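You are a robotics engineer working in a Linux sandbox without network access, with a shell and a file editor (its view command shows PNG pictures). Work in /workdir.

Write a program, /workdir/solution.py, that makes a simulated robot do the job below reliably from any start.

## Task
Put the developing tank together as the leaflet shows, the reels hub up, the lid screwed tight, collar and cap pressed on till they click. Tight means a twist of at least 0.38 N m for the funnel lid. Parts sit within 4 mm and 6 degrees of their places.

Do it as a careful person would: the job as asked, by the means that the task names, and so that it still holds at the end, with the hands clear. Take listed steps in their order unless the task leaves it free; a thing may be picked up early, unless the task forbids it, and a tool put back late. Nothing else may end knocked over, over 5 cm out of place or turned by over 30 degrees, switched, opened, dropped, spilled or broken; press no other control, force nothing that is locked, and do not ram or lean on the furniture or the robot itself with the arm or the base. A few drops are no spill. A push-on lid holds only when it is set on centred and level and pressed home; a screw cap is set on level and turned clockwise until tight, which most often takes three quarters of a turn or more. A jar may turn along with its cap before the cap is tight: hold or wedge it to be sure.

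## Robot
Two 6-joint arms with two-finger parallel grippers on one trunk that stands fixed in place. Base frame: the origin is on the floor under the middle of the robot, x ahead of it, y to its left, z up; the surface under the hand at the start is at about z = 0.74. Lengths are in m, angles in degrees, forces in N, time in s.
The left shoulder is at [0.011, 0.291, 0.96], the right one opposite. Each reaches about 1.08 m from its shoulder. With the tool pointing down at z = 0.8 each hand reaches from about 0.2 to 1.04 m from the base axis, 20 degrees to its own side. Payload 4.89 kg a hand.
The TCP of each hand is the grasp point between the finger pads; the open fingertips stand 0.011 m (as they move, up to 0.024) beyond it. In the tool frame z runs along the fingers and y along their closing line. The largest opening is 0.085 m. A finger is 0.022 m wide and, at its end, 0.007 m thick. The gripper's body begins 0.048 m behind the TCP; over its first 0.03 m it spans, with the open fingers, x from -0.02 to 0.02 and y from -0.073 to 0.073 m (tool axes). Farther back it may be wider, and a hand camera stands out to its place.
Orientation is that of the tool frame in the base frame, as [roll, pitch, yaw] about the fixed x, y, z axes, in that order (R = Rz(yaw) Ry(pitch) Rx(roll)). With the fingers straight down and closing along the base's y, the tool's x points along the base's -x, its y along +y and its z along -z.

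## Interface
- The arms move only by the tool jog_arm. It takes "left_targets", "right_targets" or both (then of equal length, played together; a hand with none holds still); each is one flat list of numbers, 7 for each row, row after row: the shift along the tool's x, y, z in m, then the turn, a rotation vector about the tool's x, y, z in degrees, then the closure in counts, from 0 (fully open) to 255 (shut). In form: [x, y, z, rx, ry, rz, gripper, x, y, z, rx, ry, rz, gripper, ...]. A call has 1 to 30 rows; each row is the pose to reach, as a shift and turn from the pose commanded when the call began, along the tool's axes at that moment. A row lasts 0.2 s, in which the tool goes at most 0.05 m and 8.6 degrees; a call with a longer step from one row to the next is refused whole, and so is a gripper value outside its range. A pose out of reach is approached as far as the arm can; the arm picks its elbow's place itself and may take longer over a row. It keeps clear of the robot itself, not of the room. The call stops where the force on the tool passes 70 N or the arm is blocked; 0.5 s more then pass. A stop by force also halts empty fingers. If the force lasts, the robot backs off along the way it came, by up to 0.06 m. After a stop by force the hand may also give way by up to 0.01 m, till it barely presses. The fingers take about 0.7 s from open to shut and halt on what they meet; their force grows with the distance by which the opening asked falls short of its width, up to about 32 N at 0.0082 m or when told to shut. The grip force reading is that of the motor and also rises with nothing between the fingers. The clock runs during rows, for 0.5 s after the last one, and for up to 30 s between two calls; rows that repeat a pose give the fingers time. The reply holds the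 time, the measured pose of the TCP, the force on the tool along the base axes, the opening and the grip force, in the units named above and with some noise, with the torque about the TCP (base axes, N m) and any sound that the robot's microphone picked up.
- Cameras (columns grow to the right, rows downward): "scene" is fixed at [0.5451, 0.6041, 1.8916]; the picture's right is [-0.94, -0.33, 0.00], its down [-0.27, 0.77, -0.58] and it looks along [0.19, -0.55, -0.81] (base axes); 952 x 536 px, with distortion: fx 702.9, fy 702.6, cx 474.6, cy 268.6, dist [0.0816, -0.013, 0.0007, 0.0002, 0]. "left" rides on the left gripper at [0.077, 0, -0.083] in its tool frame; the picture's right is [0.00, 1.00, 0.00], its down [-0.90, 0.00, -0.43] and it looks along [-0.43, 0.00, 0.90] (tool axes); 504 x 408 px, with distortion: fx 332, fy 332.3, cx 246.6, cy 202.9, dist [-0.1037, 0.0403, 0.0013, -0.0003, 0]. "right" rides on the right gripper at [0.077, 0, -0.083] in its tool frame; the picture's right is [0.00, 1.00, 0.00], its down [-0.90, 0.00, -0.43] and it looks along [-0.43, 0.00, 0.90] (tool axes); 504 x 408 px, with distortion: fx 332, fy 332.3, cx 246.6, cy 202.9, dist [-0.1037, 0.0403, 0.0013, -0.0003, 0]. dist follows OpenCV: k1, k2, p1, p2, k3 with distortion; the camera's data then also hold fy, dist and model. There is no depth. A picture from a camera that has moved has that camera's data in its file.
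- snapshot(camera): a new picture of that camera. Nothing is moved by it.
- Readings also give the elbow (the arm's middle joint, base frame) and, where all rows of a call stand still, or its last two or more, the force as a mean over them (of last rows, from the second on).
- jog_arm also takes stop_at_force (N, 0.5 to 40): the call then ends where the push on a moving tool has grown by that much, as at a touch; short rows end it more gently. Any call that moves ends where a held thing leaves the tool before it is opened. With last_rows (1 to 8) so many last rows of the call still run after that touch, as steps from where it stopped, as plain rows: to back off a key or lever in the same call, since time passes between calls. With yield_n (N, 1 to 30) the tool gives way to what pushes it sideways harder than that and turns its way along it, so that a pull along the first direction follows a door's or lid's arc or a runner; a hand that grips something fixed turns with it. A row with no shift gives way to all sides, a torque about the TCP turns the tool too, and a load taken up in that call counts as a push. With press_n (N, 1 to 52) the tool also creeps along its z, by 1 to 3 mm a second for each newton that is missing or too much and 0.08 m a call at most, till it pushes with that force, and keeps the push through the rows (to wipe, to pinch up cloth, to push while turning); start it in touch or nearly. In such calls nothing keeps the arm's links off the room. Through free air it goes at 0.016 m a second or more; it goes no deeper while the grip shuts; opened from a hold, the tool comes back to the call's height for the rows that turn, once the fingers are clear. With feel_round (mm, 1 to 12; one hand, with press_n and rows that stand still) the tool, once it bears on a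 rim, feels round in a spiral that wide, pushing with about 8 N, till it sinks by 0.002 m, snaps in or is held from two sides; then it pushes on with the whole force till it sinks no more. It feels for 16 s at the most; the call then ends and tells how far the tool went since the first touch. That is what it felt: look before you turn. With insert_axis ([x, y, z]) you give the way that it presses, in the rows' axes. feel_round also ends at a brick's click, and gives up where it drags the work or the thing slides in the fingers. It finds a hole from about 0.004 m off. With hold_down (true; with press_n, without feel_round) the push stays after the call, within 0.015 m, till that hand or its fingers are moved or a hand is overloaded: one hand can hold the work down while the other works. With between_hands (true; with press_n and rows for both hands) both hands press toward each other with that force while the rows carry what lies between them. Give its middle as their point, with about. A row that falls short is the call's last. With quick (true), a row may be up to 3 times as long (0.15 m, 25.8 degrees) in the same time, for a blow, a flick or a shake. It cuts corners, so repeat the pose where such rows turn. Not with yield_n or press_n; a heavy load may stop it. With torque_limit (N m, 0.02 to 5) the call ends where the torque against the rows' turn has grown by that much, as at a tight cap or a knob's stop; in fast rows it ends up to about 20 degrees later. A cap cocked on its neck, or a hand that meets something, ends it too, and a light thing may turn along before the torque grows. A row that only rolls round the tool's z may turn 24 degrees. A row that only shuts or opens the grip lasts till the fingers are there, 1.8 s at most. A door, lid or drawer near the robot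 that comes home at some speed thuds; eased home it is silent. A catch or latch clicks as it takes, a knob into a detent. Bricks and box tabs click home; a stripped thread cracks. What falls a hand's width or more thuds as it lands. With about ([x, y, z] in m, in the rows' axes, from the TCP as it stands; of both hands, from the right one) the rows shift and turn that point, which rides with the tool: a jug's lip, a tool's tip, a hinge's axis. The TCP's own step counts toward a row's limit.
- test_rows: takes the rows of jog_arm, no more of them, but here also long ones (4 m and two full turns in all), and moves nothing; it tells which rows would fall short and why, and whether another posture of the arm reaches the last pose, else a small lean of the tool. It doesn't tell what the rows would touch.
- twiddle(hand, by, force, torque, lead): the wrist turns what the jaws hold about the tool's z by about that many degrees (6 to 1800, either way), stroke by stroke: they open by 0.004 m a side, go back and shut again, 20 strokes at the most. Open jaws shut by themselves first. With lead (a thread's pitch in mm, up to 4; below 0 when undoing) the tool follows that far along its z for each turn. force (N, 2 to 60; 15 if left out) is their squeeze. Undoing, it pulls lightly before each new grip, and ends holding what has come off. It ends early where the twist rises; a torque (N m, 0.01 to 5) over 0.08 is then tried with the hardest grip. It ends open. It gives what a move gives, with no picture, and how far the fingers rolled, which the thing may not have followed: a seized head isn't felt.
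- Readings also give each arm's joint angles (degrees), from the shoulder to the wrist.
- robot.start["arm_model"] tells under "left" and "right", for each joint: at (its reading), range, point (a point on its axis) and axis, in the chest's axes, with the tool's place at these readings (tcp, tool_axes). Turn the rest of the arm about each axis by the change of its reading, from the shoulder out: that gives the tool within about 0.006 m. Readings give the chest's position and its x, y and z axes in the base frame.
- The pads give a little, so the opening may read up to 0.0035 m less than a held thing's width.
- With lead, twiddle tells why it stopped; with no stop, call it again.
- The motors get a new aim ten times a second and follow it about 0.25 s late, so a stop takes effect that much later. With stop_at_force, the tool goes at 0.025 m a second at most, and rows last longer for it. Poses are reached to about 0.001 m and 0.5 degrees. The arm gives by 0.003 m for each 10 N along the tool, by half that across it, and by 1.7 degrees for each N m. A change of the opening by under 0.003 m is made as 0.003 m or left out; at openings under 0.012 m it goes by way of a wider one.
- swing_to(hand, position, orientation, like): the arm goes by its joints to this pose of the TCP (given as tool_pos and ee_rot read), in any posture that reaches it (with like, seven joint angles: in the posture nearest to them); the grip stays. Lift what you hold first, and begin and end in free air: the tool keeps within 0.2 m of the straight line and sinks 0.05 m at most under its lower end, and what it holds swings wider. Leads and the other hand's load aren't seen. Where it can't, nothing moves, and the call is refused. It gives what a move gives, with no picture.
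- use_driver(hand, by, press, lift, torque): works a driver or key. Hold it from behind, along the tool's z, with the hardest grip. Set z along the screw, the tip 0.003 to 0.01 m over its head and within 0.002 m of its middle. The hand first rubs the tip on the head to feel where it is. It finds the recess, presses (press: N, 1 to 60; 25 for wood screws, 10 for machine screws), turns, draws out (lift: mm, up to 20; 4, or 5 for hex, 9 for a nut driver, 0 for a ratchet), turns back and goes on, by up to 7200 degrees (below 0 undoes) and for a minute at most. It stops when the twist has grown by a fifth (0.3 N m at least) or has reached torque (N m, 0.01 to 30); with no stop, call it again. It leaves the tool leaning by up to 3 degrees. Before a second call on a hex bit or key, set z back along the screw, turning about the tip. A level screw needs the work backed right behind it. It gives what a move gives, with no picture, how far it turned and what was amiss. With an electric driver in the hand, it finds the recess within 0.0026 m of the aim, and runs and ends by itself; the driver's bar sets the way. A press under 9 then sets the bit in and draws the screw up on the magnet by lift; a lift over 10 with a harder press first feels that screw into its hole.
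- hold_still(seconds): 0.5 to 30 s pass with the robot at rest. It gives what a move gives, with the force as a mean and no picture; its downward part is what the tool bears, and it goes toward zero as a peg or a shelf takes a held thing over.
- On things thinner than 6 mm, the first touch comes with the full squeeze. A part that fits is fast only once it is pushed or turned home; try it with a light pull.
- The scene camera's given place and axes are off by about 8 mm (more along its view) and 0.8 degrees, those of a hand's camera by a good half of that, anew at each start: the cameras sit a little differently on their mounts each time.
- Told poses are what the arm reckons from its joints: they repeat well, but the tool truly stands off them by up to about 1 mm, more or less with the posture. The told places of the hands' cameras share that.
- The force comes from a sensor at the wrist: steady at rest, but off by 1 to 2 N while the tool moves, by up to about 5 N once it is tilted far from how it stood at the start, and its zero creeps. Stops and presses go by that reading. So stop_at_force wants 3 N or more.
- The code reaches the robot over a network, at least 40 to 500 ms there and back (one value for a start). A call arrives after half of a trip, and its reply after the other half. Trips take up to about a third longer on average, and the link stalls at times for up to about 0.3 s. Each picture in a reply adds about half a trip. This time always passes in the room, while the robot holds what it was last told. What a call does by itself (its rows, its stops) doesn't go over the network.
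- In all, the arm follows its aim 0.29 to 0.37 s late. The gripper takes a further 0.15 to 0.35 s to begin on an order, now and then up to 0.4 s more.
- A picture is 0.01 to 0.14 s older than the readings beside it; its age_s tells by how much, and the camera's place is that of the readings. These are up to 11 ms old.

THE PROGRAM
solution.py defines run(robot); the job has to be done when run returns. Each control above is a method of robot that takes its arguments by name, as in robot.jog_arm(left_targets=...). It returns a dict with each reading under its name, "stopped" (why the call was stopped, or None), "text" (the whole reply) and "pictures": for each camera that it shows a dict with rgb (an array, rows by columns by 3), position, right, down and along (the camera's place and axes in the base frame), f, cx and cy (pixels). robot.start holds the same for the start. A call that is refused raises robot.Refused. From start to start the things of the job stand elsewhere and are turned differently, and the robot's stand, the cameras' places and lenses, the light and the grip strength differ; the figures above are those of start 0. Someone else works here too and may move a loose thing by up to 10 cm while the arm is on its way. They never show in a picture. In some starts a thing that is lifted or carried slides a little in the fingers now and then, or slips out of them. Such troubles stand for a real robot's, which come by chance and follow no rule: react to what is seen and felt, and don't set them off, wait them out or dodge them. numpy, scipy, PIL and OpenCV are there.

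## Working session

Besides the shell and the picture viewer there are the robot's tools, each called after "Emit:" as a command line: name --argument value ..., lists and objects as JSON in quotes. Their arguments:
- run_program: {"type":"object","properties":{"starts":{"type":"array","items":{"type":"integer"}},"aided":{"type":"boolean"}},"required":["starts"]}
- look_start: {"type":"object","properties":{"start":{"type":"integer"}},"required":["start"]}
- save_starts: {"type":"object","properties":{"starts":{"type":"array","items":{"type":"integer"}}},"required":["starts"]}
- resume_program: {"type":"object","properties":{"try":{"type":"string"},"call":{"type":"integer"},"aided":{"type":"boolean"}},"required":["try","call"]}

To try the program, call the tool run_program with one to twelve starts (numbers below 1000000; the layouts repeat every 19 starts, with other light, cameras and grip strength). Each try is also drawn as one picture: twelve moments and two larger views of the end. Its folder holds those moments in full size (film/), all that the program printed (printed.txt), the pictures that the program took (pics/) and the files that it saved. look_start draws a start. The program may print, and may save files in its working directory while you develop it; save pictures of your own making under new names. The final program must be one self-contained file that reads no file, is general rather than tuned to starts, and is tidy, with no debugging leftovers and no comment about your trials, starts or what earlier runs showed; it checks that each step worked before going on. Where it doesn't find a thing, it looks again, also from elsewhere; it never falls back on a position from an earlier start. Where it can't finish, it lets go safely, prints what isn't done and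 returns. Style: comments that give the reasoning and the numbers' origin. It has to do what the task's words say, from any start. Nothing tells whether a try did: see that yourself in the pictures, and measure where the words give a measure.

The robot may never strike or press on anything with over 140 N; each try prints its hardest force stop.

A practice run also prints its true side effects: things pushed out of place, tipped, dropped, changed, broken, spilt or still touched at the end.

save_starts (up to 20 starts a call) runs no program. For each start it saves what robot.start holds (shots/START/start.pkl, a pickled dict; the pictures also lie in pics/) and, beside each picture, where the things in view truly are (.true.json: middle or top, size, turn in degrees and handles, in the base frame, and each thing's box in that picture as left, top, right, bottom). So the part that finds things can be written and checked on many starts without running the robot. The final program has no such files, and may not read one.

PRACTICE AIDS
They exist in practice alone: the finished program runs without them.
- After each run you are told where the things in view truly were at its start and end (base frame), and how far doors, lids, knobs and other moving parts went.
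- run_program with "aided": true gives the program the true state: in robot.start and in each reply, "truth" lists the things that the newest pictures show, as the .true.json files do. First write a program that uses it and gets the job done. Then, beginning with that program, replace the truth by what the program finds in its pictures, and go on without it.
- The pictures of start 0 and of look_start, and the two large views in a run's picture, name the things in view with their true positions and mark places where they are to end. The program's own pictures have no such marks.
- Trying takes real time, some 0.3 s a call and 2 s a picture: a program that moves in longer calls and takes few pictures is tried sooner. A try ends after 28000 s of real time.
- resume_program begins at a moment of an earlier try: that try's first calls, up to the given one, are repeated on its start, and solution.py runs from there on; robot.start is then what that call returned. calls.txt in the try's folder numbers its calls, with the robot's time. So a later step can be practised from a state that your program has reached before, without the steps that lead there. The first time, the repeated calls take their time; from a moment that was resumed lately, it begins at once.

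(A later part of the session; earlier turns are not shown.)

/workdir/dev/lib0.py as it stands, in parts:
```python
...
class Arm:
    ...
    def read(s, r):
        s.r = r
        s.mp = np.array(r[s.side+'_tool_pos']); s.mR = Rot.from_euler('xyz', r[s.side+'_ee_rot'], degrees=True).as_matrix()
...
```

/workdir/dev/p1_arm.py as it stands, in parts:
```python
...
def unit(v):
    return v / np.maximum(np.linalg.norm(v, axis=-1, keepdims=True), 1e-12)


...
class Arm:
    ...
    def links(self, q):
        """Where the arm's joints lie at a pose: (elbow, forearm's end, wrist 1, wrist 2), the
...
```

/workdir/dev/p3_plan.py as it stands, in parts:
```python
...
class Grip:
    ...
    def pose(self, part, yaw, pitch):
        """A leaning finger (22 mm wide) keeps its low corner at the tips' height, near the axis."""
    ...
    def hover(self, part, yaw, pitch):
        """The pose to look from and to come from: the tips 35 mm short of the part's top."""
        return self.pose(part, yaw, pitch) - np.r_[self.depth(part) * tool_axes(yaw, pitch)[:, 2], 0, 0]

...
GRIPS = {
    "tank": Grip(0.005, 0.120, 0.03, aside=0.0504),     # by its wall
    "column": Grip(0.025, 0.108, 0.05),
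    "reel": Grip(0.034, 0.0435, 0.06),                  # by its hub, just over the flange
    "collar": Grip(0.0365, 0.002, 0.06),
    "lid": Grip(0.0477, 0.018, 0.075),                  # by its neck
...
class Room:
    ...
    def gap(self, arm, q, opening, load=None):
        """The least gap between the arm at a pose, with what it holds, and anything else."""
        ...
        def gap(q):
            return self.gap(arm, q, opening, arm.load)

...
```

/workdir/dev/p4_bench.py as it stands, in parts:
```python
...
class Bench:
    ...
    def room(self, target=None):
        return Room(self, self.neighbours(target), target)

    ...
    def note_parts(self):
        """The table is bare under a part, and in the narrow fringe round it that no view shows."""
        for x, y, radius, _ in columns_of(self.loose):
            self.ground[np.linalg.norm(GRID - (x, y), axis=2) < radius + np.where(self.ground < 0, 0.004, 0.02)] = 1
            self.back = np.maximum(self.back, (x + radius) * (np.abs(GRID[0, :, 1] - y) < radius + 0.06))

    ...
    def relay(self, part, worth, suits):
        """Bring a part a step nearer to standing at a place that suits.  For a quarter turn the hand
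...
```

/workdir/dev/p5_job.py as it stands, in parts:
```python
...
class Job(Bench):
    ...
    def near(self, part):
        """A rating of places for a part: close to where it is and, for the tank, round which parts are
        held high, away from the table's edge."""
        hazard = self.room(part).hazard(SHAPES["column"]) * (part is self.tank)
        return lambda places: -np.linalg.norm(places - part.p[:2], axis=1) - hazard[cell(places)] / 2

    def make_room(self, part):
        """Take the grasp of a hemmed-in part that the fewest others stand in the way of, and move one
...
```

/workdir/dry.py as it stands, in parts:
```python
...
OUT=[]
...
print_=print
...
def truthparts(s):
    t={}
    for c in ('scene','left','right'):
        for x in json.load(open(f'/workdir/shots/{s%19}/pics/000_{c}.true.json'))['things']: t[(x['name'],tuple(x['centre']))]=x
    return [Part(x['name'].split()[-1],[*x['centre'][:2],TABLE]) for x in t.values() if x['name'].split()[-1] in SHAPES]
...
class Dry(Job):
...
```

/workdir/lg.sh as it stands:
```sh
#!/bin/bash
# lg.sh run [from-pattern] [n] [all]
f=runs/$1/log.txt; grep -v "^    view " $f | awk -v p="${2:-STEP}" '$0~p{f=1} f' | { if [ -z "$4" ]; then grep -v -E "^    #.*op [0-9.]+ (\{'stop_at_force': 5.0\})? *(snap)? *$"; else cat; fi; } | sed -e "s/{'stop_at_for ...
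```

View /workdir/runs/030_start53/film.png

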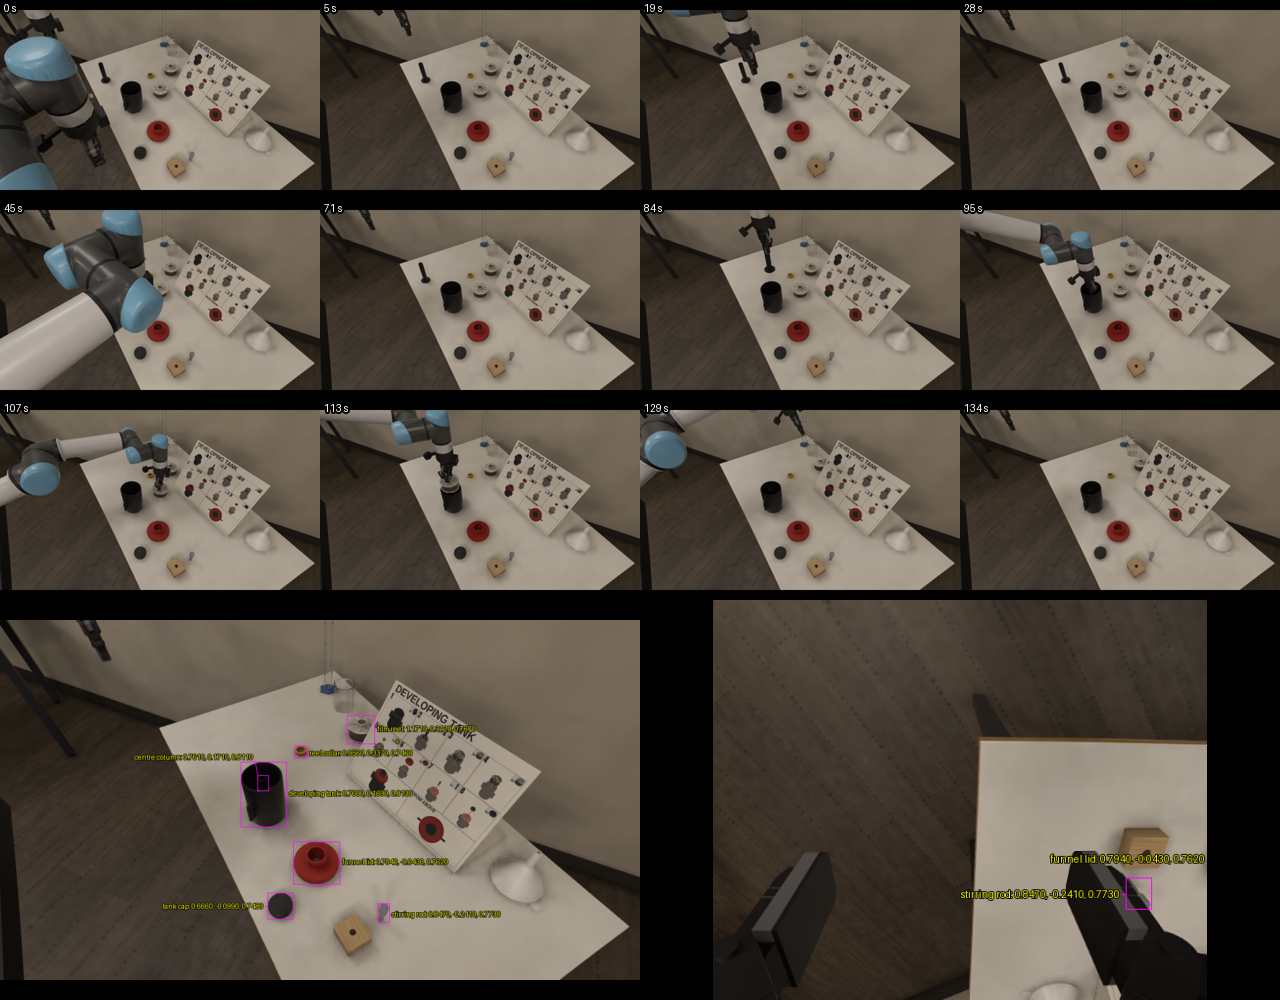

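```bash
cd /workdir && cat dry.py mc.py t32.py ed.py
```

```text
"""Planner dry run: no pictures, no physics."""
import sys,glob,pickle,json,time
for p in ['p1_arm','p2_see','p2b_find','p3_plan','p4_bench','p5_job']: exec(open(f'/workdir/dev/{p}.py').read())
np.set_printoptions(precision=3,suppress=True,linewidth=200)
OUT=[]
def note(*a):
    if a[0] in ('relay','SETBACK','STEP','moved','drop'): OUT.append(' '.join(str(x) for x in a[:7]))
def log(*a): pass
print_=print
def print(*a): pass
def truthparts(s):
    t={}
    for c in ('scene','left','right'):
        for x in json.load(open(f'/workdir/shots/{s%19}/pics/000_{c}.true.json'))['things']: t[(x['name'],tuple(x['centre']))]=x
    return [Part(x['name'].split()[-1],[*x['centre'][:2],TABLE]) for x in t.values() if x['name'].split()[-1] in SHAPES]
def ground_for(s): return np.load(f'/workdir/v/ground_{s%19}.npy')
class R:
    Refused=ZeroDivisionError
class DryArm(Arm):
    def follow(self,path,step=.04,**o):
        job=self.job
        if self.load: job.carried+=[(self.load.kind,q,self.load.moved(q[:3],tool_axes(q[3],q[4]))) for a,b in zip([self.plan,*path],path) for q in between(a,b) or [b]]
        q=path[-1]; self.plan=self.pose=np.array(q); self.p=q[:3].copy(); self.R=tool_axes(q[3],q[4]); self.aim=self.p,self.R
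        if not self.load: self.opening=FULL_OPEN*(1-self.closure/255)
        return True
    def grip(self,o): self.closure=counts(o); self.opening=o
class Dry(Job):
    def __init__(s,start,rng=None,someone=None,ground=None):
        r=R(); r.start=pickle.load(open(f'/workdir/shots/{start%19}/start.pkl','rb')); Job.__init__(s,r)
        for a in s.arms: a.__class__=DryArm; a.job=s
        s.loose=truthparts(start); s.ground=ground_for(start) if ground is None else ground; s.carried=[]; s.rng=rng; s.someone=someone; s.n=0; s.note_parts()
    def look(s,arm): pass
    def spot(s,arm,part): pass
    def grasp(s,arm,part,grip,yaw,pitch):
        arm.closure=counts(grip.opening); s.travel(arm,grip.hover(part,yaw,pitch))
        s.n+=1
        if s.someone==s.n:
            gap=s.room(part).clearance()
            for _ in range(200):
                a=s.rng.uniform(0,6.283); p=part.p+s.rng.uniform(.05,.1)*np.array([np.cos(a),np.sin(a),0])
                if gap[cell(p[:2])]>part.shape.girth+.008 and p[0]<1.09 and min(np.linalg.norm(p[:2]-a.base[:2]) for a in s.arms)<1.08: break
            else: p=part.p
            s.place(part,p); s.note_parts(); note('moved',part.kind,p); raise Setback('moved')
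        arm.follow([grip.pose(part,yaw,pitch)]); arm.closure=255; arm.opening=grip.width
        s.loose.remove(part); s.lifted,arm.load,arm.hold=part,arm.own(part),grip
    def aim_at_tank(s,arm,step):
        import types
        globals()['sight']=lambda part,*a,**k: types.SimpleNamespace(part=part,shown=0,quality=lambda:0)
        return Job.aim_at_tank(s,arm,step)
    def fasten(s,arm,step):
        s.astray=s.unload(arm,TABLE+step.seat); arm.grip(step.opening)
    def seated(s,step,view): return True
def dry(start,**k):
    OUT.clear(); j=Dry(start,**k)
    try:
        for st in STEPS: j.do(st)
        res='ok'
    except (GiveUp,Setback) as e: res='FAIL '+str(e)
    return j,res
if __name__=='__main__':
    for s in eval(sys.argv[1]):
        t=time.time(); j,res=dry(s); print_(s,res,'rows',len(j.carried),'high',[sum(c[0]==k and c[2].lowest()>.84 and np.linalg.norm(c[2].p[:2]-j.tank.p[:2])>.02 for c in j.carried) for k in ('column','reel','collar','lid','rod','cap')],'%.0fs'%(time.time()-t),'|'.join(o.replace('relay ','') for o in OUT))
exec(open('dry.py').read().split("if __name__")[0])
L=[truthparts(s) for s in range(19)]
box={k:np.array([p.p[:2] for l in L for p in l if p.kind==k]) for k in SHAPES}
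if len(sys.argv)<2:
    for k,v in box.items(): print_(k,v.min(0),v.max(0))
    print_(sorted(round(np.linalg.norm(a.p-b.p)-a.shape.girth-b.shape.girth,3) for l in L for i,a in enumerate(l) for b in l[:i])[:12]); sys.exit()
def layout(j,rng):
    old=j.loose
    while True:
        j.loose=[]
        for p in sorted(old,key=lambda p:-p.shape.girth):
            gap=j.room().clearance()
            for _ in range(300):
                xy=box[p.kind][rng.integers(len(box[p.kind]))]+rng.normal(0,.05,2)
                if (xy>box[p.kind].min(0)-.01).all() and (xy<box[p.kind].max(0)+.01).all() and gap[cell(xy)]>p.shape.girth+.022 and min(np.linalg.norm(xy-a.base[:2]) for a in j.arms)<1.08: break
            else: break
            j.loose.append(Part(p.kind,[*xy,TABLE]))
        if len(j.loose)==8: j.note_parts(); return
def case(seed,mode):
    rng=np.random.default_rng(seed); OUT.clear(); j=Dry(seed%19,rng=rng,someone=int(rng.integers(1,11)))
    if mode=='new': layout(j,rng)
    j.first=[(p.kind,p.p[:2].round(3).tolist()) for p in j.loose]
    try:
        for st in STEPS: j.do(st)
        res='ok'
    except (GiveUp,Setback) as e: res='FAIL '+str(e)
    return j,res
if __name__=='__main__':
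    bad=0;rel=[]
    for seed in eval(sys.argv[2]):
        t=time.time(); j,res=case(seed,sys.argv[1]); n=sum(o.startswith('relay') for o in OUT); rel.append(n)
        if res!='ok' or n>7 or len(OUT)-n>2: print_(seed,res,'%.0fs'%(time.time()-t),'|'.join(o.replace('relay ','') for o in OUT[-6:]),[(p.kind,p.p[:2]) for p in j.loose if p.kind=='tank' or p.kind in res],flush=True)
    print_('relays',np.bincount(rel))
exec(open('dry.py').read().split("if __name__")[0])
for s in (8,9,4,18):
  for kind,ax in (('collar',[1,0,0]),('collar',[0,1,0]),('cap',[.7,.7,0]),('cap',[0,-1,0]),('cap',[0,0,-1])):
    OUT.clear(); j=Dry(s); p=[p for p in j.loose if p.kind==kind][0]; p.axis=unit(np.array(ax,float)); p.p[2]-=p.lowest()-TABLE; t=time.time()
    try: j.fetch([x for x in STEPS if x.kind==kind][0]); r='ok'
    except (GiveUp,Setback) as e: r=str(e)
    print_(s,kind,ax,r,'%.0fs'%(time.time()-t),[' '.join(x[:5] for x in o.split()[1:6]) for o in OUT])
def sub(f,a,b,n=1):
    f='/workdir/dev/'+dict(p1='p1_arm',p2='p2_see',p2b='p2b_find',p3='p3_plan',p4='p4_bench',p5='p5_job').get(f,f)+'.py'
    s=open(f).read(); assert s.count(a)>=1,(f,a); open(f,'w').write(s.replace(a,b,n))
def cut(f,a,b,new):
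    """replace from the start of a up to the start of b"""
    f='/workdir/dev/'+dict(p1='p1_arm',p2='p2_see',p2b='p2b_find',p3='p3_plan',p4='p4_bench',p5='p5_job').get(f,f)+'.py'
    s=open(f).read(); i=s.index(a); j=s.index(b,i) if b else len(s); open(f,'w').write(s[:i]+new+s[j:])
```

```bash
cd /workdir && cat > t33.py <<'EOF'
exec(open('dry.py').read().split("if __name__")[0])
LEANS=eval(sys.argv[1])
for s in range(19):
  base=truthparts(s)
  for i,p0 in enumerate(base):
    OUT.clear(); j=Dry(s); p=j.loose[i]
    d=min(j.arms,key=lambda a:np.linalg.norm(p.p[:2]-a.base[:2])); u=unit((p.p-d.base)*[1,1,0])
    q=p.p+.1*u; dist=np.linalg.norm(q[:2]-d.base[:2])
    if dist<1.07: continue
    if min(np.linalg.norm(q-o.p)-o.shape.girth-p.shape.girth for o in j.loose if o is not p)<.01: continue
    p.p=q; j.note_parts(); t=time.time()
    try:
        for _ in range(3):
            if j.relay(p,j.near(p),lambda there,room:there.p[0]<.95): r='ok'; break
            j.make_room(p)
        else: r='none'
    except (GiveUp,Setback) as e: r=str(e)
    print_(s,p.kind,q[:2],round(dist,3),r,'%.0fs'%(time.time()-t),[' '.join(x[:5] for x in o.split()[1:6]) for o in OUT],flush=True)
EOF
timeout 550 python3 t33.py "(0,10,20,30,40,50,60,70)"
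```

```text
0 column [ 1.094 -0.08 ] 1.089 ok 1s ['tank right 0 0 0', 'colum right 15 60 60']
5 collar [ 1.076 -0.02 ] 1.107 the collar is out of reach 0s []
15 reel [1.187 0.293] 1.134 the reel is out of reach 0s []
17 reel [1.127 0.023] 1.138 the reel is out of reach 0s []
18 column [1.119 0.034] 1.127 the column is out of reach 0s []
18 cap [ 1.15  -0.037] 1.156 the cap is out of reach 0s []
```

```bash
cd /workdir && cat > t34.py <<'EOF'
exec(open('dry.py').read().split("if __name__")[0])
for s,kind,xy in ((15,'reel',(1.171,.312)),(15,'reel',(1.187,.293)),(5,'collar',(1.076,-.02)),(18,'column',(1.119,.034)),(18,'cap',(1.15,-.037))):
    j=Dry(s); p=max([p for p in j.loose if p.kind==kind],key=lambda p:p.p[0]); p.p[:2]=xy; j.note_parts(); room=j.room(p); g=GRIPS[kind]
    print_(s,kind,xy,j.arms[0].base,j.arms[0].hand,j.arms[0].wrist,j.arms[0].upper,j.arms[0].fore)
    for lean in (30,40,50,60,70,80):
        out=[]
        for arm in j.arms:
          for pitch in (lean,-lean):
            for yaw in range(-210,211,15):
                ps=g.pose(p,yaw,pitch),g.hover(p,yaw,pitch)
                st=max(arm.links(q)[1] for q in (*ps,ps[0]+[0,0,.03,0,0])); roll=arm.links(ps[0])[2]
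                out.append((round(st,3),arm.side[0],yaw,pitch,round(roll),round(min(room.gap(arm,q,g.opening) for q in ps),4)))
        out.sort(); print_('  ',lean,[tuple(map(lambda x:x if isinstance(x,str) else float(x),o)) for o in out[:4]])
EOF
python3 t34.py
```

```text
15 reel (1.171, 0.312) [0.06 0.42 0.96] 0.24208026 0.09997304867928557 0.4250304302846811 0.3920693383256532
   30 [(1.092, 'l', -195.0, -30.0, -196.0, 0.0411), (1.092, 'l', -180.0, -30.0, -181.0, 0.0398), (1.092, 'l', -15.0, 30.0, -16.0, 0.0411), (1.092, 'l', 0.0, 30.0, -1.0, 0.0398)]
   40 [(1.058, 'l', -195.0, -40.0, -195.0, 0.023), (1.058, 'l', -180.0, -40.0, -181.0, 0.02), (1.058, 'l', -15.0, 40.0, -15.0, 0.023), (1.058, 'l', 0.0, 40.0, -1.0, 0.02)]
   50 [(1.035, 'l', -195.0, -50.0, -193.0, -0.0103), (1.035, 'l', -15.0, 50.0, -13.0, -0.0103), (1.035, 'l', 165.0, -50.0, 167.0, -0.0103), (1.036, 'l', -180.0, -50.0, -181.0, -0.017)]
   60 [(1.026, 'l', -195.0, -60.0, -191.0, -0.0236), (1.026, 'l', -15.0, 60.0, -11.0, -0.0236), (1.026, 'l', 165.0, -60.0, 169.0, -0.0236), (1.027, 'l', -180.0, -60.0, -181.0, -0.0373)]
   70 [(1.031, 'l', -180.0, -70.0, -181.0, -0.06), (1.031, 'l', 0.0, 70.0, -1.0, -0.06), (1.031, 'l', 180.0, -70.0, 179.0, -0.06), (1.032, 'l', -195.0, -70.0, -187.0, -0.0218)]
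   80 [(1.049, 'l', -180.0, -80.0, -180.0, -0.0629), (1.049, 'l', 0.0, 80.0, 0.0, -0.0629), (1.049, 'l', 180.0, -80.0, 180.0, -0.0629), (1.051, 'l', -195.0, -80.0, -184.0, -0.0626)]
15 reel (1.187, 0.293) [0.06 0.42 0.96] 0.24208026 0.09997304867928557 0.4250304302846811 0.3920693383256532
   30 [(1.114, 'l', -195.0, -30.0, -195.0, 0.0372), (1.114, 'l', -180.0, -30.0, -180.0, 0.0377), (1.114, 'l', -15.0, 30.0, -15.0, 0.0372), (1.114, 'l', 0.0, 30.0, 0.0, 0.0377)]
   40 [(1.079, 'l', -195.0, -40.0, -194.0, 0.0198), (1.079, 'l', -15.0, 40.0, -14.0, 0.0198), (1.079, 'l', 165.0, -40.0, 166.0, 0.0198), (1.08, 'l', -180.0, -40.0, -180.0, 0.0206)]
   50 [(1.057, 'l', -195.0, -50.0, -192.0, -0.0041), (1.057, 'l', -15.0, 50.0, -12.0, -0.0041), (1.057, 'l', 165.0, -50.0, 168.0, -0.0041), (1.058, 'l', -180.0, -50.0, -180.0, -0.0026)]
   60 [(1.048, 'l', -195.0, -60.0, -190.0, -0.0301), (1.048, 'l', -15.0, 60.0, -10.0, -0.0301), (1.048, 'l', 165.0, -60.0, 170.0, -0.0301), (1.049, 'l', -180.0, -60.0, -180.0, -0.0368)]
   70 [(1.053, 'l', -195.0, -70.0, -187.0, -0.0348), (1.053, 'l', -180.0, -70.0, -180.0, -0.047), (1.053, 'l', -15.0, 70.0, -7.0, -0.0348), (1.053, 'l', 0.0, 70.0, 0.0, -0.047)]
   80 [(1.071, 'l', -180.0, -80.0, -180.0, -0.0629), (1.071, 'l', 0.0, 80.0, 0.0, -0.0629), (1.071, 'l', 180.0, -80.0, 180.0, -0.0629), (1.072, 'l', -195.0, -80.0, -184.0, -0.0627)]
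5 collar (1.076, -0.02) [0.06 0.42 0.96] 0.24202727 0.09990063779616268 0.4250408877677881 0.392006669295629
   30 [(1.062, 'r', -165.0, -30.0, -179.0, -0.012), (1.062, 'r', -150.0, -30.0, -165.0, -0.012), (1.062, 'r', 15.0, 30.0, 1.0, -0.012), (1.062, 'r', 30.0, 30.0, 15.0, -0.012)]
   40 [(1.03, 'r', -150.0, -40.0, -166.0, -0.012), (1.03, 'r', 30.0, 40.0, 14.0, -0.012), (1.03, 'r', 210.0, -40.0, 194.0, -0.012), (1.031, 'r', -165.0, -40.0, -179.0, -0.012)]
   50 [(1.011, 'r', -150.0, -50.0, -168.0, -0.0194), (1.011, 'r', 30.0, 50.0, 12.0, -0.0194), (1.011, 'r', 210.0, -50.0, 192.0, -0.0194), (1.013, 'r', -165.0, -50.0, -180.0, -0.0204)]
   60 [(1.005, 'r', -150.0, -60.0, -170.0, -0.0492), (1.005, 'r', 30.0, 60.0, 10.0, -0.0492), (1.005, 'r', 210.0, -60.0, 190.0, -0.0492), (1.007, 'r', -165.0, -60.0, -180.0, -0.0209)]
   70 [(1.014, 'r', -165.0, -70.0, -180.0, -0.0557), (1.014, 'r', -150.0, -70.0, -173.0, -0.065), (1.014, 'r', 15.0, 70.0, 0.0, -0.0557), (1.014, 'r', 30.0, 70.0, 7.0, -0.065)]
   80 [(1.035, 'r', -165.0, -80.0, -180.0, -0.1045), (1.035, 'r', 15.0, 80.0, 0.0, -0.1045), (1.035, 'r', 195.0, -80.0, 180.0, -0.1045), (1.036, 'r', -150.0, -80.0, -176.0, -0.1043)]
18 column (1.119, 0.034) [0.06 0.42 0.96] 0.24200255000000004 0.09991950664948011 0.4249918680544241 0.3920856792893206
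   30 [(1.111, 'l', -195.0, -30.0, -182.0, 0.0484), (1.111, 'l', -15.0, 30.0, -2.0, 0.0467), (1.111, 'l', 165.0, -30.0, 178.0, 0.0484), (1.112, 'l', -210.0, -30.0, -197.0, 0.0484)]
   40 [(1.073, 'l', -195.0, -40.0, -182.0, 0.0451), (1.073, 'l', -15.0, 40.0, -2.0, 0.0263), (1.073, 'l', 165.0, -40.0, 178.0, 0.0451), (1.074, 'l', -210.0, -40.0, -195.0, 0.0489)]
   50 [(1.045, 'l', -210.0, -50.0, -193.0, 0.0084), (1.045, 'l', -195.0, -50.0, -181.0, 0.0013), (1.045, 'l', -30.0, 50.0, -13.0, 0.0084), (1.045, 'l', -15.0, 50.0, -1.0, 0.0013)]
   60 [(1.031, 'l', -195.0, -60.0, -181.0, -0.0458), (1.031, 'l', -15.0, 60.0, -1.0, -0.0458), (1.031, 'l', 165.0, -60.0, 179.0, -0.0458), (1.032, 'l', -210.0, -60.0, -191.0, -0.0237)]
   70 [(1.031, 'l', -195.0, -70.0, -181.0, -0.065), (1.031, 'l', -15.0, 70.0, -1.0, -0.065), (1.031, 'l', 165.0, -70.0, 179.0, -0.065), (1.032, 'l', -210.0, -70.0, -188.0, -0.0472)]
   80 [(1.044, 'l', -195.0, -80.0, -180.0, -0.065), (1.044, 'l', -15.0, 80.0, 0.0, -0.065), (1.044, 'l', 165.0, -80.0, 180.0, -0.065), (1.047, 'l', -210.0, -80.0, -184.0, -0.0472)]
18 cap (1.15, -0.037) [0.06 0.42 0.96] 0.24200255000000004 0.09991950664948011 0.4249918680544241 0.3920856792893206
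   30 [(1.142, 'r', -165.0, -30.0, -178.0, 0.012), (1.142, 'r', 15.0, 30.0, 2.0, 0.012), (1.142, 'r', 195.0, -30.0, 182.0, 0.012), (1.143, 'r', -150.0, -30.0, -163.0, 0.007)]
   40 [(1.112, 'r', -165.0, -40.0, -178.0, 0.0136), (1.112, 'r', -150.0, -40.0, -164.0, 0.0077), (1.112, 'r', 15.0, 40.0, 2.0, 0.0136), (1.112, 'r', 30.0, 40.0, 16.0, 0.0077)]
   50 [(1.093, 'r', -165.0, -50.0, -178.0, -0.002), (1.093, 'r', -150.0, -50.0, -166.0, -0.0169), (1.093, 'r', 15.0, 50.0, 2.0, -0.0072), (1.093, 'r', 30.0, 50.0, 14.0, -0.0169)]
   60 [(1.086, 'r', -165.0, -60.0, -179.0, -0.0332), (1.086, 'r', 15.0, 60.0, 1.0, -0.0332), (1.086, 'r', 195.0, -60.0, 181.0, -0.0332), (1.088, 'r', -150.0, -60.0, -169.0, -0.0528)]
   70 [(1.093, 'r', -165.0, -70.0, -179.0, -0.065), (1.093, 'r', 15.0, 70.0, 1.0, -0.065), (1.093, 'r', 195.0, -70.0, 181.0, -0.065), (1.096, 'r', -150.0, -70.0, -172.0, -0.065)]
   80 [(1.113, 'r', -165.0, -80.0, -179.0, -0.1041), (1.113, 'r', 15.0, 80.0, 1.0, -0.1041), (1.113, 'r', 195.0, -80.0, 181.0, -0.1041), (1.117, 'r', -150.0, -80.0, -176.0, -0.1038)]
```

Emit:
run_program --starts '[54,55,56,57,58,59,60,61,62,63,64,65]' --aided true

```text
start 54: the program ran to its end; ended at 331 s after 173 calls; force stops 0; side effects: none; picture: runs/031_start54/film.png
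truly, at the start (base frame, m): developing tank middle [0.87, -0.011, 0.813], turned 11.0 degrees; centre column middle [0.669, 0.103, 0.807], turned 113.0 degrees; film reel middle [0.962, 0.3, 0.767], turned 108.0 degrees; film reel middle [0.701, 0.305, 0.767], turned -6.0 degrees; stirring rod middle [0.733, -0.101, 0.773], turned 164.0 degrees; reel collar middle [0.694, 0.014, 0.746], turned -7.0 degrees; funnel lid middle [0.908, -0.191, 0.762], turned -91.0 degrees; tank cap middle [0.762, 0.195, 0.748], turned -51.0 degrees; rod holder middle [0.77, -0.29, 0.755], turned -90.0 degrees
truly, at the end (base frame, m): developing tank middle [0.816, 0.059, 0.813], turned 14.0 degrees; funnel lid middle [0.816, 0.059, 0.894], turned 37.0 degrees; tank cap middle [0.816, 0.059, 0.912], turned -27.0 degrees
The tank is put together.

start 55: the program ran to its end; ended at 376 s after 192 calls; force stops 0; side effects: none; picture: runs/031_start55/film.png
truly, at the start (base frame, m): developing tank middle [0.921, 0.238, 0.813], turned 153.0 degrees; centre column middle [0.735, 0.026, 0.807], turned 168.0 degrees; film reel middle [0.717, 0.171, 0.767], turned -56.0 degrees; film reel middle [1.033, 0.057, 0.767], turned -91.0 degrees; stirring rod middle [0.69, -0.164, 0.773], turned -32.0 degrees; reel collar middle [1.009, 0.358, 0.746], turned 15.0 degrees; funnel lid middle [0.881, 0.072, 0.762], turned -6.0 degrees; tank cap middle [0.903, -0.041, 0.748], turned -92.0 degrees
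truly, at the end (base frame, m): developing tank middle [0.852, 0.312, 0.813], turned 155.0 degrees; funnel lid middle [0.852, 0.312, 0.894], turned 109.0 degrees; tank cap middle [0.852, 0.312, 0.912], turned -105.0 degrees
Trying again: the cap wasn't seen where it had been
The tank is put together.

start 56: the program ran to its end; ended at 394 s after 203 calls; force stops 0; side effects: none; picture: runs/031_start56/film.png
truly, at the start (base frame, m): developing tank middle [0.861, 0.069, 0.813], turned -60.0 degrees; centre column middle [1.025, 0.068, 0.807], turned -19.0 degrees; film reel middle [0.903, 0.319, 0.767], turned 143.0 degrees; film reel middle [0.723, 0.249, 0.767], turned 35.0 degrees; stirring rod middle [0.908, -0.284, 0.773], turned 48.0 degrees; reel collar middle [0.724, -0.102, 0.746], turned 48.0 degrees; funnel lid middle [0.881, -0.159, 0.762], turned 34.0 degrees; tank cap middle [1.056, -0.07, 0.748], turned -118.0 degrees; rod holder middle [0.82, -0.29, 0.755], turned -90.0 degrees
truly, at the end (base frame, m): developing tank middle [0.851, 0.122, 0.813], turned -61.0 degrees; funnel lid middle [0.851, 0.122, 0.894], turned 147.0 degrees; tank cap middle [0.851, 0.122, 0.912], turned -134.0 degrees
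The tank is put together.

start 57: the program ran to its end; ended at 428 s after 181 calls; force stops 0; side effects: none; picture: runs/031_start57/film.png
truly, at the start (base frame, m): developing tank middle [0.738, -0.211, 0.813], turned 2.0 degrees; centre column middle [0.999, -0.111, 0.807], turned -41.0 degrees; film reel middle [0.832, -0.002, 0.767], turned -129.0 degrees; film reel middle [0.791, 0.171, 0.767], turned 11.0 degrees; stirring rod middle [0.885, -0.162, 0.773], turned 125.0 degrees; reel collar middle [0.715, 0.027, 0.746], turned 151.0 degrees; funnel lid middle [0.973, -0.274, 0.762], turned 17.0 degrees; tank cap middle [0.695, -0.064, 0.748], turned -34.0 degrees; rod holder middle [0.77, -0.39, 0.755], turned -90.0 degrees
truly, at the end (base frame, m): developing tank middle [0.744, -0.212, 0.813], turned 3.0 degrees; film reel middle [0.744, -0.212, 0.829], turned -20.0 degrees; reel collar middle [0.744, -0.211, 0.863], turned 124.0 degrees; funnel lid middle [0.744, -0.212, 0.894], turned 46.0 degrees; tank cap middle [0.744, -0.212, 0.912], turned -18.0 degrees; rod holder middle [0.77, -0.39, 0.755], turned -90.0 degrees
The tank is put together.

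start 58: the program ran to its end; ended at 454 s after 192 calls; force stops 0; side effects: none; picture: runs/031_start58/film.png
truly, at the start (base frame, m): developing tank middle [0.838, -0.061, 0.813], turned -96.0 degrees; centre column middle [0.955, -0.182, 0.807], turned -33.0 degrees; film reel middle [0.84, 0.273, 0.767], turned 119.0 degrees; film reel middle [0.772, 0.122, 0.767], turned 178.0 degrees; stirring rod middle [0.806, -0.2, 0.773], turned 69.0 degrees; reel collar middle [0.899, 0.065, 0.746], turned -171.0 degrees; funnel lid middle [0.875, -0.36, 0.762], turned -4.0 degrees; tank cap middle [0.663, -0.101, 0.748], turned 129.0 degrees; rod holder middle [0.77, -0.39, 0.755], turned -90.0 degrees
truly, at the end (base frame, m): developing tank middle [0.827, -0.059, 0.813], turned -93.0 degrees; reel collar middle [0.828, -0.059, 0.863], turned -98.0 degrees; funnel lid middle [0.827, -0.059, 0.894], turned 110.0 degrees; tank cap middle [0.827, -0.059, 0.912], turned 95.0 degrees; rod holder middle [0.77, -0.39, 0.755], turned -90.0 degrees
The tank is put together.

start 59: the program ran to its end; ended at 389 s after 175 calls; force stops 0; side effects: none; picture: runs/031_start59/film.png
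truly, at the start (base frame, m): developing tank middle [0.893, 0.176, 0.813], turned 6.0 degrees; centre column middle [0.884, 0.334, 0.807], turned -52.0 degrees; film reel middle [0.7, 0.443, 0.767], turned 41.0 degrees; film reel middle [0.726, 0.231, 0.767], turned 110.0 degrees; stirring rod middle [0.899, -0.151, 0.773], turned -4.0 degrees; reel collar middle [1.011, 0.41, 0.746], turned 102.0 degrees; funnel lid middle [0.791, 0.03, 0.762], turned 78.0 degrees; tank cap middle [0.685, -0.217, 0.748], turned -178.0 degrees; rod holder middle [0.77, -0.19, 0.755], turned -90.0 degrees
truly, at the end (base frame, m): developing tank middle [0.873, 0.182, 0.813], turned 9.0 degrees; funnel lid middle [0.873, 0.182, 0.894], turned -159.0 degrees; tank cap middle [0.873, 0.182, 0.912], turned 110.0 degrees
The tank is put together.

start 60: the program ran to its end; ended at 443 s after 207 calls; force stops 0; side effects: none; picture: runs/031_start60/film.png
truly, at the start (base frame, m): developing tank middle [0.796, -0.108, 0.813], turned 82.0 degrees; centre column middle [0.943, -0.044, 0.807], turned 136.0 degrees; film reel middle [0.905, 0.332, 0.767], turned 106.0 degrees; film reel middle [0.878, 0.107, 0.767], turned 171.0 degrees; stirring rod middle [0.665, -0.312, 0.773], turned -98.0 degrees; reel collar middle [0.749, -0.282, 0.746], turned 41.0 degrees; funnel lid middle [0.911, -0.359, 0.762], turned -26.0 degrees; tank cap middle [0.672, -0.046, 0.748], turned 175.0 degrees; rod holder middle [0.77, -0.39, 0.755], turned -90.0 degrees
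truly, at the end (base frame, m): developing tank middle [0.8, -0.107, 0.813], turned 82.0 degrees; film reel middle [0.801, -0.107, 0.829], turned 130.0 degrees; funnel lid middle [0.8, -0.107, 0.894], turned 103.0 degrees; tank cap middle [0.8, -0.107, 0.912], turned -161.0 degrees; rod holder middle [0.77, -0.39, 0.755], turned -90.0 degrees
Trying again: the reel slipped out of the fingers
Trying again: the lid slipped out of the fingers
The tank is put together.

start 61: the program ran to its end; ended at 407 s after 190 calls; force stops 0; side effects: none; picture: runs/031_start61/film.png
truly, at the start (base frame, m): developing tank middle [0.81, -0.008, 0.813], turned -13.0 degrees; centre column middle [0.741, 0.339, 0.807], turned -42.0 degrees; film reel middle [0.797, 0.214, 0.767], turned 92.0 degrees; film reel middle [0.974, 0.151, 0.767], turned 20.0 degrees; stirring rod middle [0.708, -0.171, 0.773], turned 61.0 degrees; reel collar middle [0.943, -0.029, 0.746], turned 120.0 degrees; funnel lid middle [0.895, -0.222, 0.762], turned 17.0 degrees; tank cap middle [0.91, -0.434, 0.748], turned 95.0 degrees; rod holder middle [0.82, -0.34, 0.755], turned -90.0 degrees
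truly, at the end (base frame, m): developing tank middle [0.802, -0.011, 0.813], turned -10.0 degrees; centre column middle [0.802, -0.01, 0.811], turned 21.0 degrees; film reel middle [0.802, -0.011, 0.775], turned 99.0 degrees; film reel middle [0.802, -0.01, 0.829], turned 28.0 degrees; stirring rod middle [0.802, -0.01, 0.878], turned 50.0 degrees; reel collar middle [0.802, -0.01, 0.863], turned 85.0 degrees; funnel lid middle [0.802, -0.011, 0.894], turned 137.0 degrees; tank cap middle [0.802, -0.011, 0.912], turned 110.0 degrees
The tank is put together.

start 62: the program ran to its end; ended at 338 s after 163 calls; force stops 0; side effects: none; picture: runs/031_start62/film.png
truly, at the start (base frame, m): developing tank middle [0.765, 0.021, 0.813], turned -169.0 degrees; centre column middle [0.971, -0.128, 0.807], turned -175.0 degrees; film reel middle [0.906, 0.342, 0.767], turned 57.0 degrees; film reel middle [0.687, 0.275, 0.767], turned 11.0 degrees; stirring rod middle [0.945, -0.402, 0.773], turned 32.0 degrees; reel collar middle [0.984, 0.02, 0.746], turned 136.0 degrees; funnel lid middle [0.803, -0.163, 0.762], turned -60.0 degrees; tank cap middle [0.675, -0.187, 0.748], turned 165.0 degrees; rod holder middle [0.77, -0.39, 0.755], turned -90.0 degrees
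truly, at the end (base frame, m): developing tank middle [0.769, 0.021, 0.813], turned -167.0 degrees; centre column middle [0.77, 0.022, 0.811], turned -169.0 degrees; film reel middle [0.77, 0.021, 0.829], turned 80.0 degrees; film reel middle [0.77, 0.022, 0.775], turned 47.0 degrees; reel collar middle [0.77, 0.022, 0.863], turned 98.0 degrees; funnel lid middle [0.769, 0.021, 0.894], turned 62.0 degrees; tank cap middle [0.769, 0.021, 0.912], turned 138.0 degrees; rod holder middle [0.77, -0.39, 0.755], turned -90.0 degrees
The tank is put together.

start 63: the program ran to its end; ended at 640 s after 285 calls; force stops 0; side effects: none; picture: runs/031_start63/film.png
truly, at the start (base frame, m): developing tank middle [0.733, -0.117, 0.813], turned 173.0 degrees; centre column middle [0.891, 0.158, 0.807], turned 56.0 degrees; film reel middle [0.952, -0.059, 0.767], turned -112.0 degrees; film reel middle [0.867, 0.316, 0.767], turned 64.0 degrees; stirring rod middle [0.661, -0.337, 0.773], turned 3.0 degrees; reel collar middle [0.738, 0.135, 0.746], turned 46.0 degrees; funnel lid middle [0.888, -0.265, 0.762], turned 9.0 degrees; tank cap middle [0.694, -0.236, 0.748], turned 83.0 degrees; rod holder middle [0.77, -0.34, 0.755], turned -90.0 degrees
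truly, at the end (base frame, m): developing tank middle [0.737, -0.116, 0.813], turned 176.0 degrees; funnel lid middle [0.737, -0.116, 0.894], turned -11.0 degrees; tank cap middle [0.737, -0.116, 0.912], turned 107.0 degrees
Trying again: the rod slipped out of the fingers
Trying again: something is in the way on the table
Trying again: something is in the way on the table
Trying again: something is in the way on the table
Trying again: something is in the way on the table
Trying again: something is in the way on the table
Trying again: something is in the way on the table
Trying again: something is in the way on the table
Trying again: something is in the way on the table
Trying again: something is in the way on the table
Trying again: something is in the way on the table
Trying again: something is in the way on the table
The tank is put together.

start 64: the program ran to its end; ended at 387 s after 166 calls; force stops 0; side effects: none; picture: runs/031_start64/film.png
truly, at the start (base frame, m): developing tank middle [0.679, -0.053, 0.813], turned -73.0 degrees; centre column middle [0.889, -0.056, 0.807], turned -77.0 degrees; film reel middle [0.86, 0.196, 0.767], turned 106.0 degrees; film reel middle [0.729, 0.305, 0.767], turned -19.0 degrees; stirring rod middle [0.784, -0.217, 0.773], turned -66.0 degrees; reel collar middle [0.911, 0.351, 0.746], turned -97.0 degrees; funnel lid middle [0.92, -0.258, 0.762], turned -66.0 degrees; tank cap middle [0.859, 0.063, 0.748], turned 16.0 degrees; rod holder middle [0.776, -0.257, 0.755], turned -93.0 degrees
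truly, at the end (base frame, m): developing tank middle [0.683, -0.052, 0.813], turned -69.0 degrees; funnel lid middle [0.683, -0.052, 0.894], turned -50.0 degrees; tank cap middle [0.683, -0.052, 0.912], turned -1.0 degrees
Trying again: the reel wasn't gripped well
Trying again: the reel wasn't seen where it had been
The tank is put together.

start 65: the program ran to its end; ended at 358 s after 159 calls; force stops 0; side effects: none; picture: runs/031_start65/film.png
truly, at the start (base frame, m): developing tank middle [0.709, -0.057, 0.813], turned -87.0 degrees; centre column middle [0.912, 0.2, 0.807], turned 88.0 degrees; film reel middle [0.859, 0.402, 0.767], turned -164.0 degrees; film reel middle [0.871, 0.075, 0.767], turned 89.0 degrees; stirring rod middle [0.824, -0.223, 0.773], turned -169.0 degrees; reel collar middle [0.803, 0.297, 0.746], turned -38.0 degrees; funnel lid middle [0.912, -0.124, 0.762], turned 15.0 degrees; tank cap middle [0.665, 0.133, 0.748], turned -72.0 degrees; rod holder middle [0.77, -0.29, 0.755], turned -90.0 degrees
truly, at the end (base frame, m): developing tank middle [0.713, -0.055, 0.813], turned -88.0 degrees; centre column middle [0.714, -0.054, 0.811], turned 86.0 degrees; film reel middle [0.714, -0.054, 0.829], turned 154.0 degrees; film reel middle [0.714, -0.054, 0.775], turned 66.0 degrees; stirring rod middle [0.713, -0.056, 0.878], turned -173.0 degrees; reel collar middle [0.714, -0.054, 0.863], turned -40.0 degrees; funnel lid middle [0.713, -0.055, 0.894], turned 12.0 degrees; tank cap middle [0.713, -0.055, 0.912], turned -58.0 degrees
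Trying again: the column slipped out of the fingers
Trying again: the reel slipped out of the fingers
The tank is put together.
```

```bash
cd /workdir && ./lg.sh 031_start63 "STEP rod" 60; echo ......; ./lg.sh 031_start64 "STEP reel" 40
```

```text
STEP rod
spot rod [ 0.5 -0.13 0. ] 1.0 0.59 ERR [-0.06 0.14 0.25] tilt 0
gripped rod 0.0188 [ 0.09 -0.08 0. ] 0.59 0.44 ERR [0.03 0.35 0.25] tilt 0
 #144 r 0.7709 -0.2247 0.9828 -5.5 -0.2 F [-0.1 0.2 -0.4] T [-0.04 -0.01 -0.01] op 0.0 row 10 (right hand): the held thing left the tool 
SETBACK the rod slipped out of the fingers
 MOVED rod [0.829, -0.204, 0.749] tilt 85 from [0.661, -0.337, 0.773]
refound rod [ 58.58 -11.89 5.4 ] [-0.05 0.99 0.09] ERR [-0.71 0.44 -0.62] tilt 85
relay rod right 92.91803841393707 20 20 [ 0.86 -0.22 0.75] [-0.7 -0.7 0.09]
spot rod [ 0.02 -0.44 0. ] 1.0 0.77 ERR [-0.31 0.02 -0.62] tilt 85
gripped rod 0.0188 [ 0.03 -0.04 0. ] 0.58 0.78 ERR [-0.39 -0.03 0.38] tilt 85
 MOVED rod [0.835, -0.24, 0.773] tilt 85 from [0.829, -0.204, 0.749]
load rod 0.0188 [-1.69 -0.54 -8.17] tilt 2.2 0.56 0.85 was ERR [ 0.14 -0.38 0.17] tilt 85
 now ERR [0.51 0.73 4.34] tilt 85
 #159 r 0.8244 -0.2522 0.7749 -134.8 26.9 F [ 0.9 -0.4 -1.3] T [-0.01 0.12 -0.08] op 0.0188 saf4.0 row 3 (right hand): touch 
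lowered rod 0.007 0.005 [ 0.9 -0.4 -1.3]
 MOVED rod [0.834, -0.242, 0.752] tilt 79 from [0.835, -0.24, 0.773]
load rod 0.0188 [-0.11 0.02 -0.2 ] tilt -0.0 0.56 0.76 was ERR [0.82 0.77 3.53] tilt 79
 now ERR [0.83 0.75 3.76] tilt 79
SETBACK something is in the way on the table
 MOVED rod [0.887, -0.312, 0.77] tilt 79 from [0.835, -0.24, 0.773]
load rod 0.0188 [ 0.42 -0.05 0.84] tilt -0.0 0.57 0.83 was ERR [-1.85 0.07 4.39] tilt 79
 now ERR [-1.85 0.02 3.45] tilt 79
 #165 r 0.9001 -0.3119 0.7740 -0.7 26.8 F [-1.3 2.2 0.8] T [-0.3 -0.09 -0.13] op 0.0188 saf4.0 row 4 (right hand): touch 
lowered rod 0.0054 0.005 [-1.3 2.2 0.8]
 MOVED rod [0.887, -0.312, 0.751] tilt 79 from [0.887, -0.312, 0.77]
load rod 0.0188 [-0.05 -0.03 -0.07] tilt -0.0 0.58 0.83 was ERR [-2.05 -0.1 2.95] tilt 79
 now ERR [-2.04 -0.13 3.04] tilt 79
SETBACK something is in the way on the table
 MOVED rod [0.947, -0.312, 0.771] tilt 79 from [0.887, -0.312, 0.77]
load rod 0.0188 [0.05 0.03 0.11] tilt -0.0 0.57 0.83 was ERR [-1.4 -0.68 3.03] tilt 79
 now ERR [-1.39 -0.65 2.91] tilt 79
 #171 r 0.9595 -0.3115 0.7730 -0.2 26.7 F [-1. 2.4 0.4] T [-0.34 -0.07 -0.14] op 0.0188 saf4.0 row 5 (right hand): touch 
lowered rod 0.0044 0.005 [-1. 2.4 0.4]
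relay rod right -0.4361197545333004 10 10 [ 0.92 -0.4 0.75] [0. 1. 0.09]
 MOVED rod [0.946, -0.312, 0.749] tilt 85 from [0.947, -0.312, 0.771]
spot rod [ 2.5 -0.3 0. ] 1.0 0.79 ERR [ 0.83 0.12 -0.48] tilt 85
gripped rod 0.0188 [-0.98 0.3 0. ] 0.58 0.7 ERR [-0.15 -0.13 -0.48] tilt 85
 MOVED rod [0.92, -0.372, 0.774] tilt 85 from [0.947, -0.312, 0.771]
load rod 0.0188 [-0.64 0.16 -8.3 ] tilt 1.2 0.58 0.89 was ERR [-0.34 0.75 -0.38] tilt 85
 now ERR [-0.52 0.01 3.39] tilt 85
 #183 r 0.9205 -0.3510 0.7750 89.8 17.9 F [0. 1.3 2.5] T [-0.26 -0.02 -0.02] op 0.0188 saf4.0 row 3 (right hand): touch 
lowered rod 0.0069 0.005 [0. 1.3 2.5]
 MOVED rod [0.92, -0.369, 0.752] tilt 78 from [0.92, -0.372, 0.774]
load rod 0.0188 [-0. 0.01 0.1 ] tilt 0.0 0.58 0.86 was ERR [ 0.11 -1.1 3.41] tilt 78
 now ERR [ 0.1 -1.07 3.32] tilt 78
SETBACK something is in the way on the table
load rod 0.0188 [-0.06 -0.2 -0.06] tilt 0.0 0.57 0.88 was ERR [-1.26 -0.5 3.82] tilt 77
 now ERR [-1.23 -0.7 3.89] tilt 77
 #189 r 0.9642 -0.3122 0.7749 -0.0 17.9 F [-0.6 1.9 1.4] T [-0.27 -0.06 -0.08] op 0.0188 saf4.0 row 3 (right hand): touch 
lowered rod 0.0068 0.005 [-0.6 1.9 1.4]
load rod 0.0188 [-0.04 -0.05 -0. ] tilt 0.0 0.57 0.85 was ERR [-0.83 -0.09 3.29] tilt 78
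 now ERR [-0.79 -0.14 3.3 ] tilt 78
SETBACK something is in the way on the table
 MOVED rod [0.958, -0.229, 0.77] tilt 78 from [0.947, -0.312, 0.771]
load rod 0.0188 [-0.02 0.01 0.07] tilt 0.0 0.57 0.9 was ERR [-1.13 0.22 3.23] tilt 78
 now ERR [-1.09 0.23 3.17] tilt 78
 #195 r 0.9760 -0.2280 0.7747 0.3 17.9 F [-0.5 1.9 0.9] T [-0.24 -0.03 -0.07] op 0.0188 saf4.0 row 3 (right hand): touch 
lowered rod 0.0065 0.005 [-0.5 1.9 0.9]
 MOVED rod [0.958, -0.228, 0.752] tilt 78 from [0.958, -0.229, 0.77]
load rod 0.0188 [-0. -0.01 0.11] tilt 0.0 0.57 0.92 was ERR [-0.96 -0.1 3.04] tilt 78
......
STEP reel
spot reel [0.54 0.17 0. ] 0.99 0.89 ERR [ 0.49 -0.04 0.5 ] tilt 0
gripped reel 0.0324 [-0.36 0.65 0. ] 0.62 0.85 ERR [0.13 0.83 0.5 ] tilt 0
load reel 0.0324 [-0.2 -0.09 0.14] tilt 0.2 0.62 0.83 was ERR [0.61 0.02 0.8 ] tilt 0
 now ERR [ 0.71 -0.08 0.66] tilt 0
spot tank [ 0.7 -0.13 0. ] 0.56 0.97 ERR [ 0.81 1.19 -0.35] tilt 0
column top [0.27 0.14 0. ] [-1.11 -1.09 4. ] 1.0 1.0
 #58 l 0.6791 -0.0535 0.8682 -2.4 0.0 F [ 0.6 -0.6 0.6] T [ 0.09 0.08 -0.01] op 0.0324 saf4.0 
lowered reel 0.06 0.063 [ 0.6 -0.6 0.6]
inspect reel tank [ 0.54 -0.3 0. ] 0.78 0.5
 truth [('tank', [0, 0], 0.74, 0), ('column', [-1, -1], 0.744, 0), ('reel', [0, -1], 0.748, 0)]
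 clarity reel 0.76
 offset [-0.25 -1.14 8. ]
STEP reel
spot reel [-0.11 1.04 0. ] 0.99 0.88 ERR [-0.35 0.42 0.5 ] tilt 0
SETBACK the reel wasn't gripped well
 MOVED reel [0.697, 0.222, 0.767] tilt 0 from [0.729, 0.305, 0.767]
spot reel [ 0.55 -6.76 0. ] 1.0 0.03 ERR [32.2 76.66 0.5 ] tilt 0
refound reel [-30.96 -82.7 0. ] [0. 0. 1.] ERR [0.69 0.72 0.5 ] tilt 0
SETBACK the reel wasn't seen where it had been
spot reel [ 0.03 -0.13 0. ] 0.99 0.88 ERR [0.72 0.6 0.5 ] tilt 0
gripped reel 0.0329 [0.43 0.11 0. ] 0.61 0.82 ERR [ 0.01 -0.37 0.5 ] tilt 0
load reel 0.0329 [-0.08 0.03 0.06] tilt 0.1 0.6 0.77 was ERR [0.75 0.47 0.4 ] tilt 0
 now ERR [0.8 0.48 0.34] tilt 0
spot tank [ 0.67 -0.4 0. ] 0.57 1.0 ERR [ 1.49 0.79 -0.35] tilt 0
column top [0.02 0.13 0. ] [-1.09 -0.96 4. ] 1.0 1.0
 #81 l 0.6791 -0.0536 0.8700 -32.2 -0.3 F [0.6 0. 0.6] T [0.03 0.02 0.01] op 0.0329 saf4.0 row 17 (left hand): touch 
lowered reel 0.062 0.065 [0.6 0. 0.6]
inspect reel tank [-0.49 -0.4 0. ] 0.79 0.82
 truth [('tank', [0, 0], 0.74, 0), ('column', [0, -1], 0.744, 0), ('reel', [0, 0], 0.748, 0), ('reel', [0, -1], 0.802, 0)]
 clarity reel 0.87
 offset [-0.65 -0.75 62. ]
STEP collar
spot collar [0.53 0.99 0. ] 1.0 0.93 ERR [0.85 0.42 1.2 ] tilt 0
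gripped collar 0.0377 [-0.68 0.52 0. ] 0.71 0.96 ERR [0.18 0.67 0.2 ] tilt 0
load collar 0.0377 [-0.13 0.03 0.17] tilt 0.6 0.71 0.98 was ERR [-0. -0.1 1.2] tilt 0
 now ERR [ 0.05 -0.07 1.03] tilt 0
spot tank [-0.41 -0.16 0. ] 0.54 0.94 ERR [ 0.59 0.24 -0.35] tilt 0
column top [0.35 0.55 0. ] [-0.75 -0.41 4. ] 1.0 1.0
 #94 l 0.6797 -0.0536 0.8828 -2.4 -0.4 F [ 0. -0.3 2. ] T [ 0.03 0.01 -0.01] op 0.0377 saf4.0 row 12 (left hand): touch 
```

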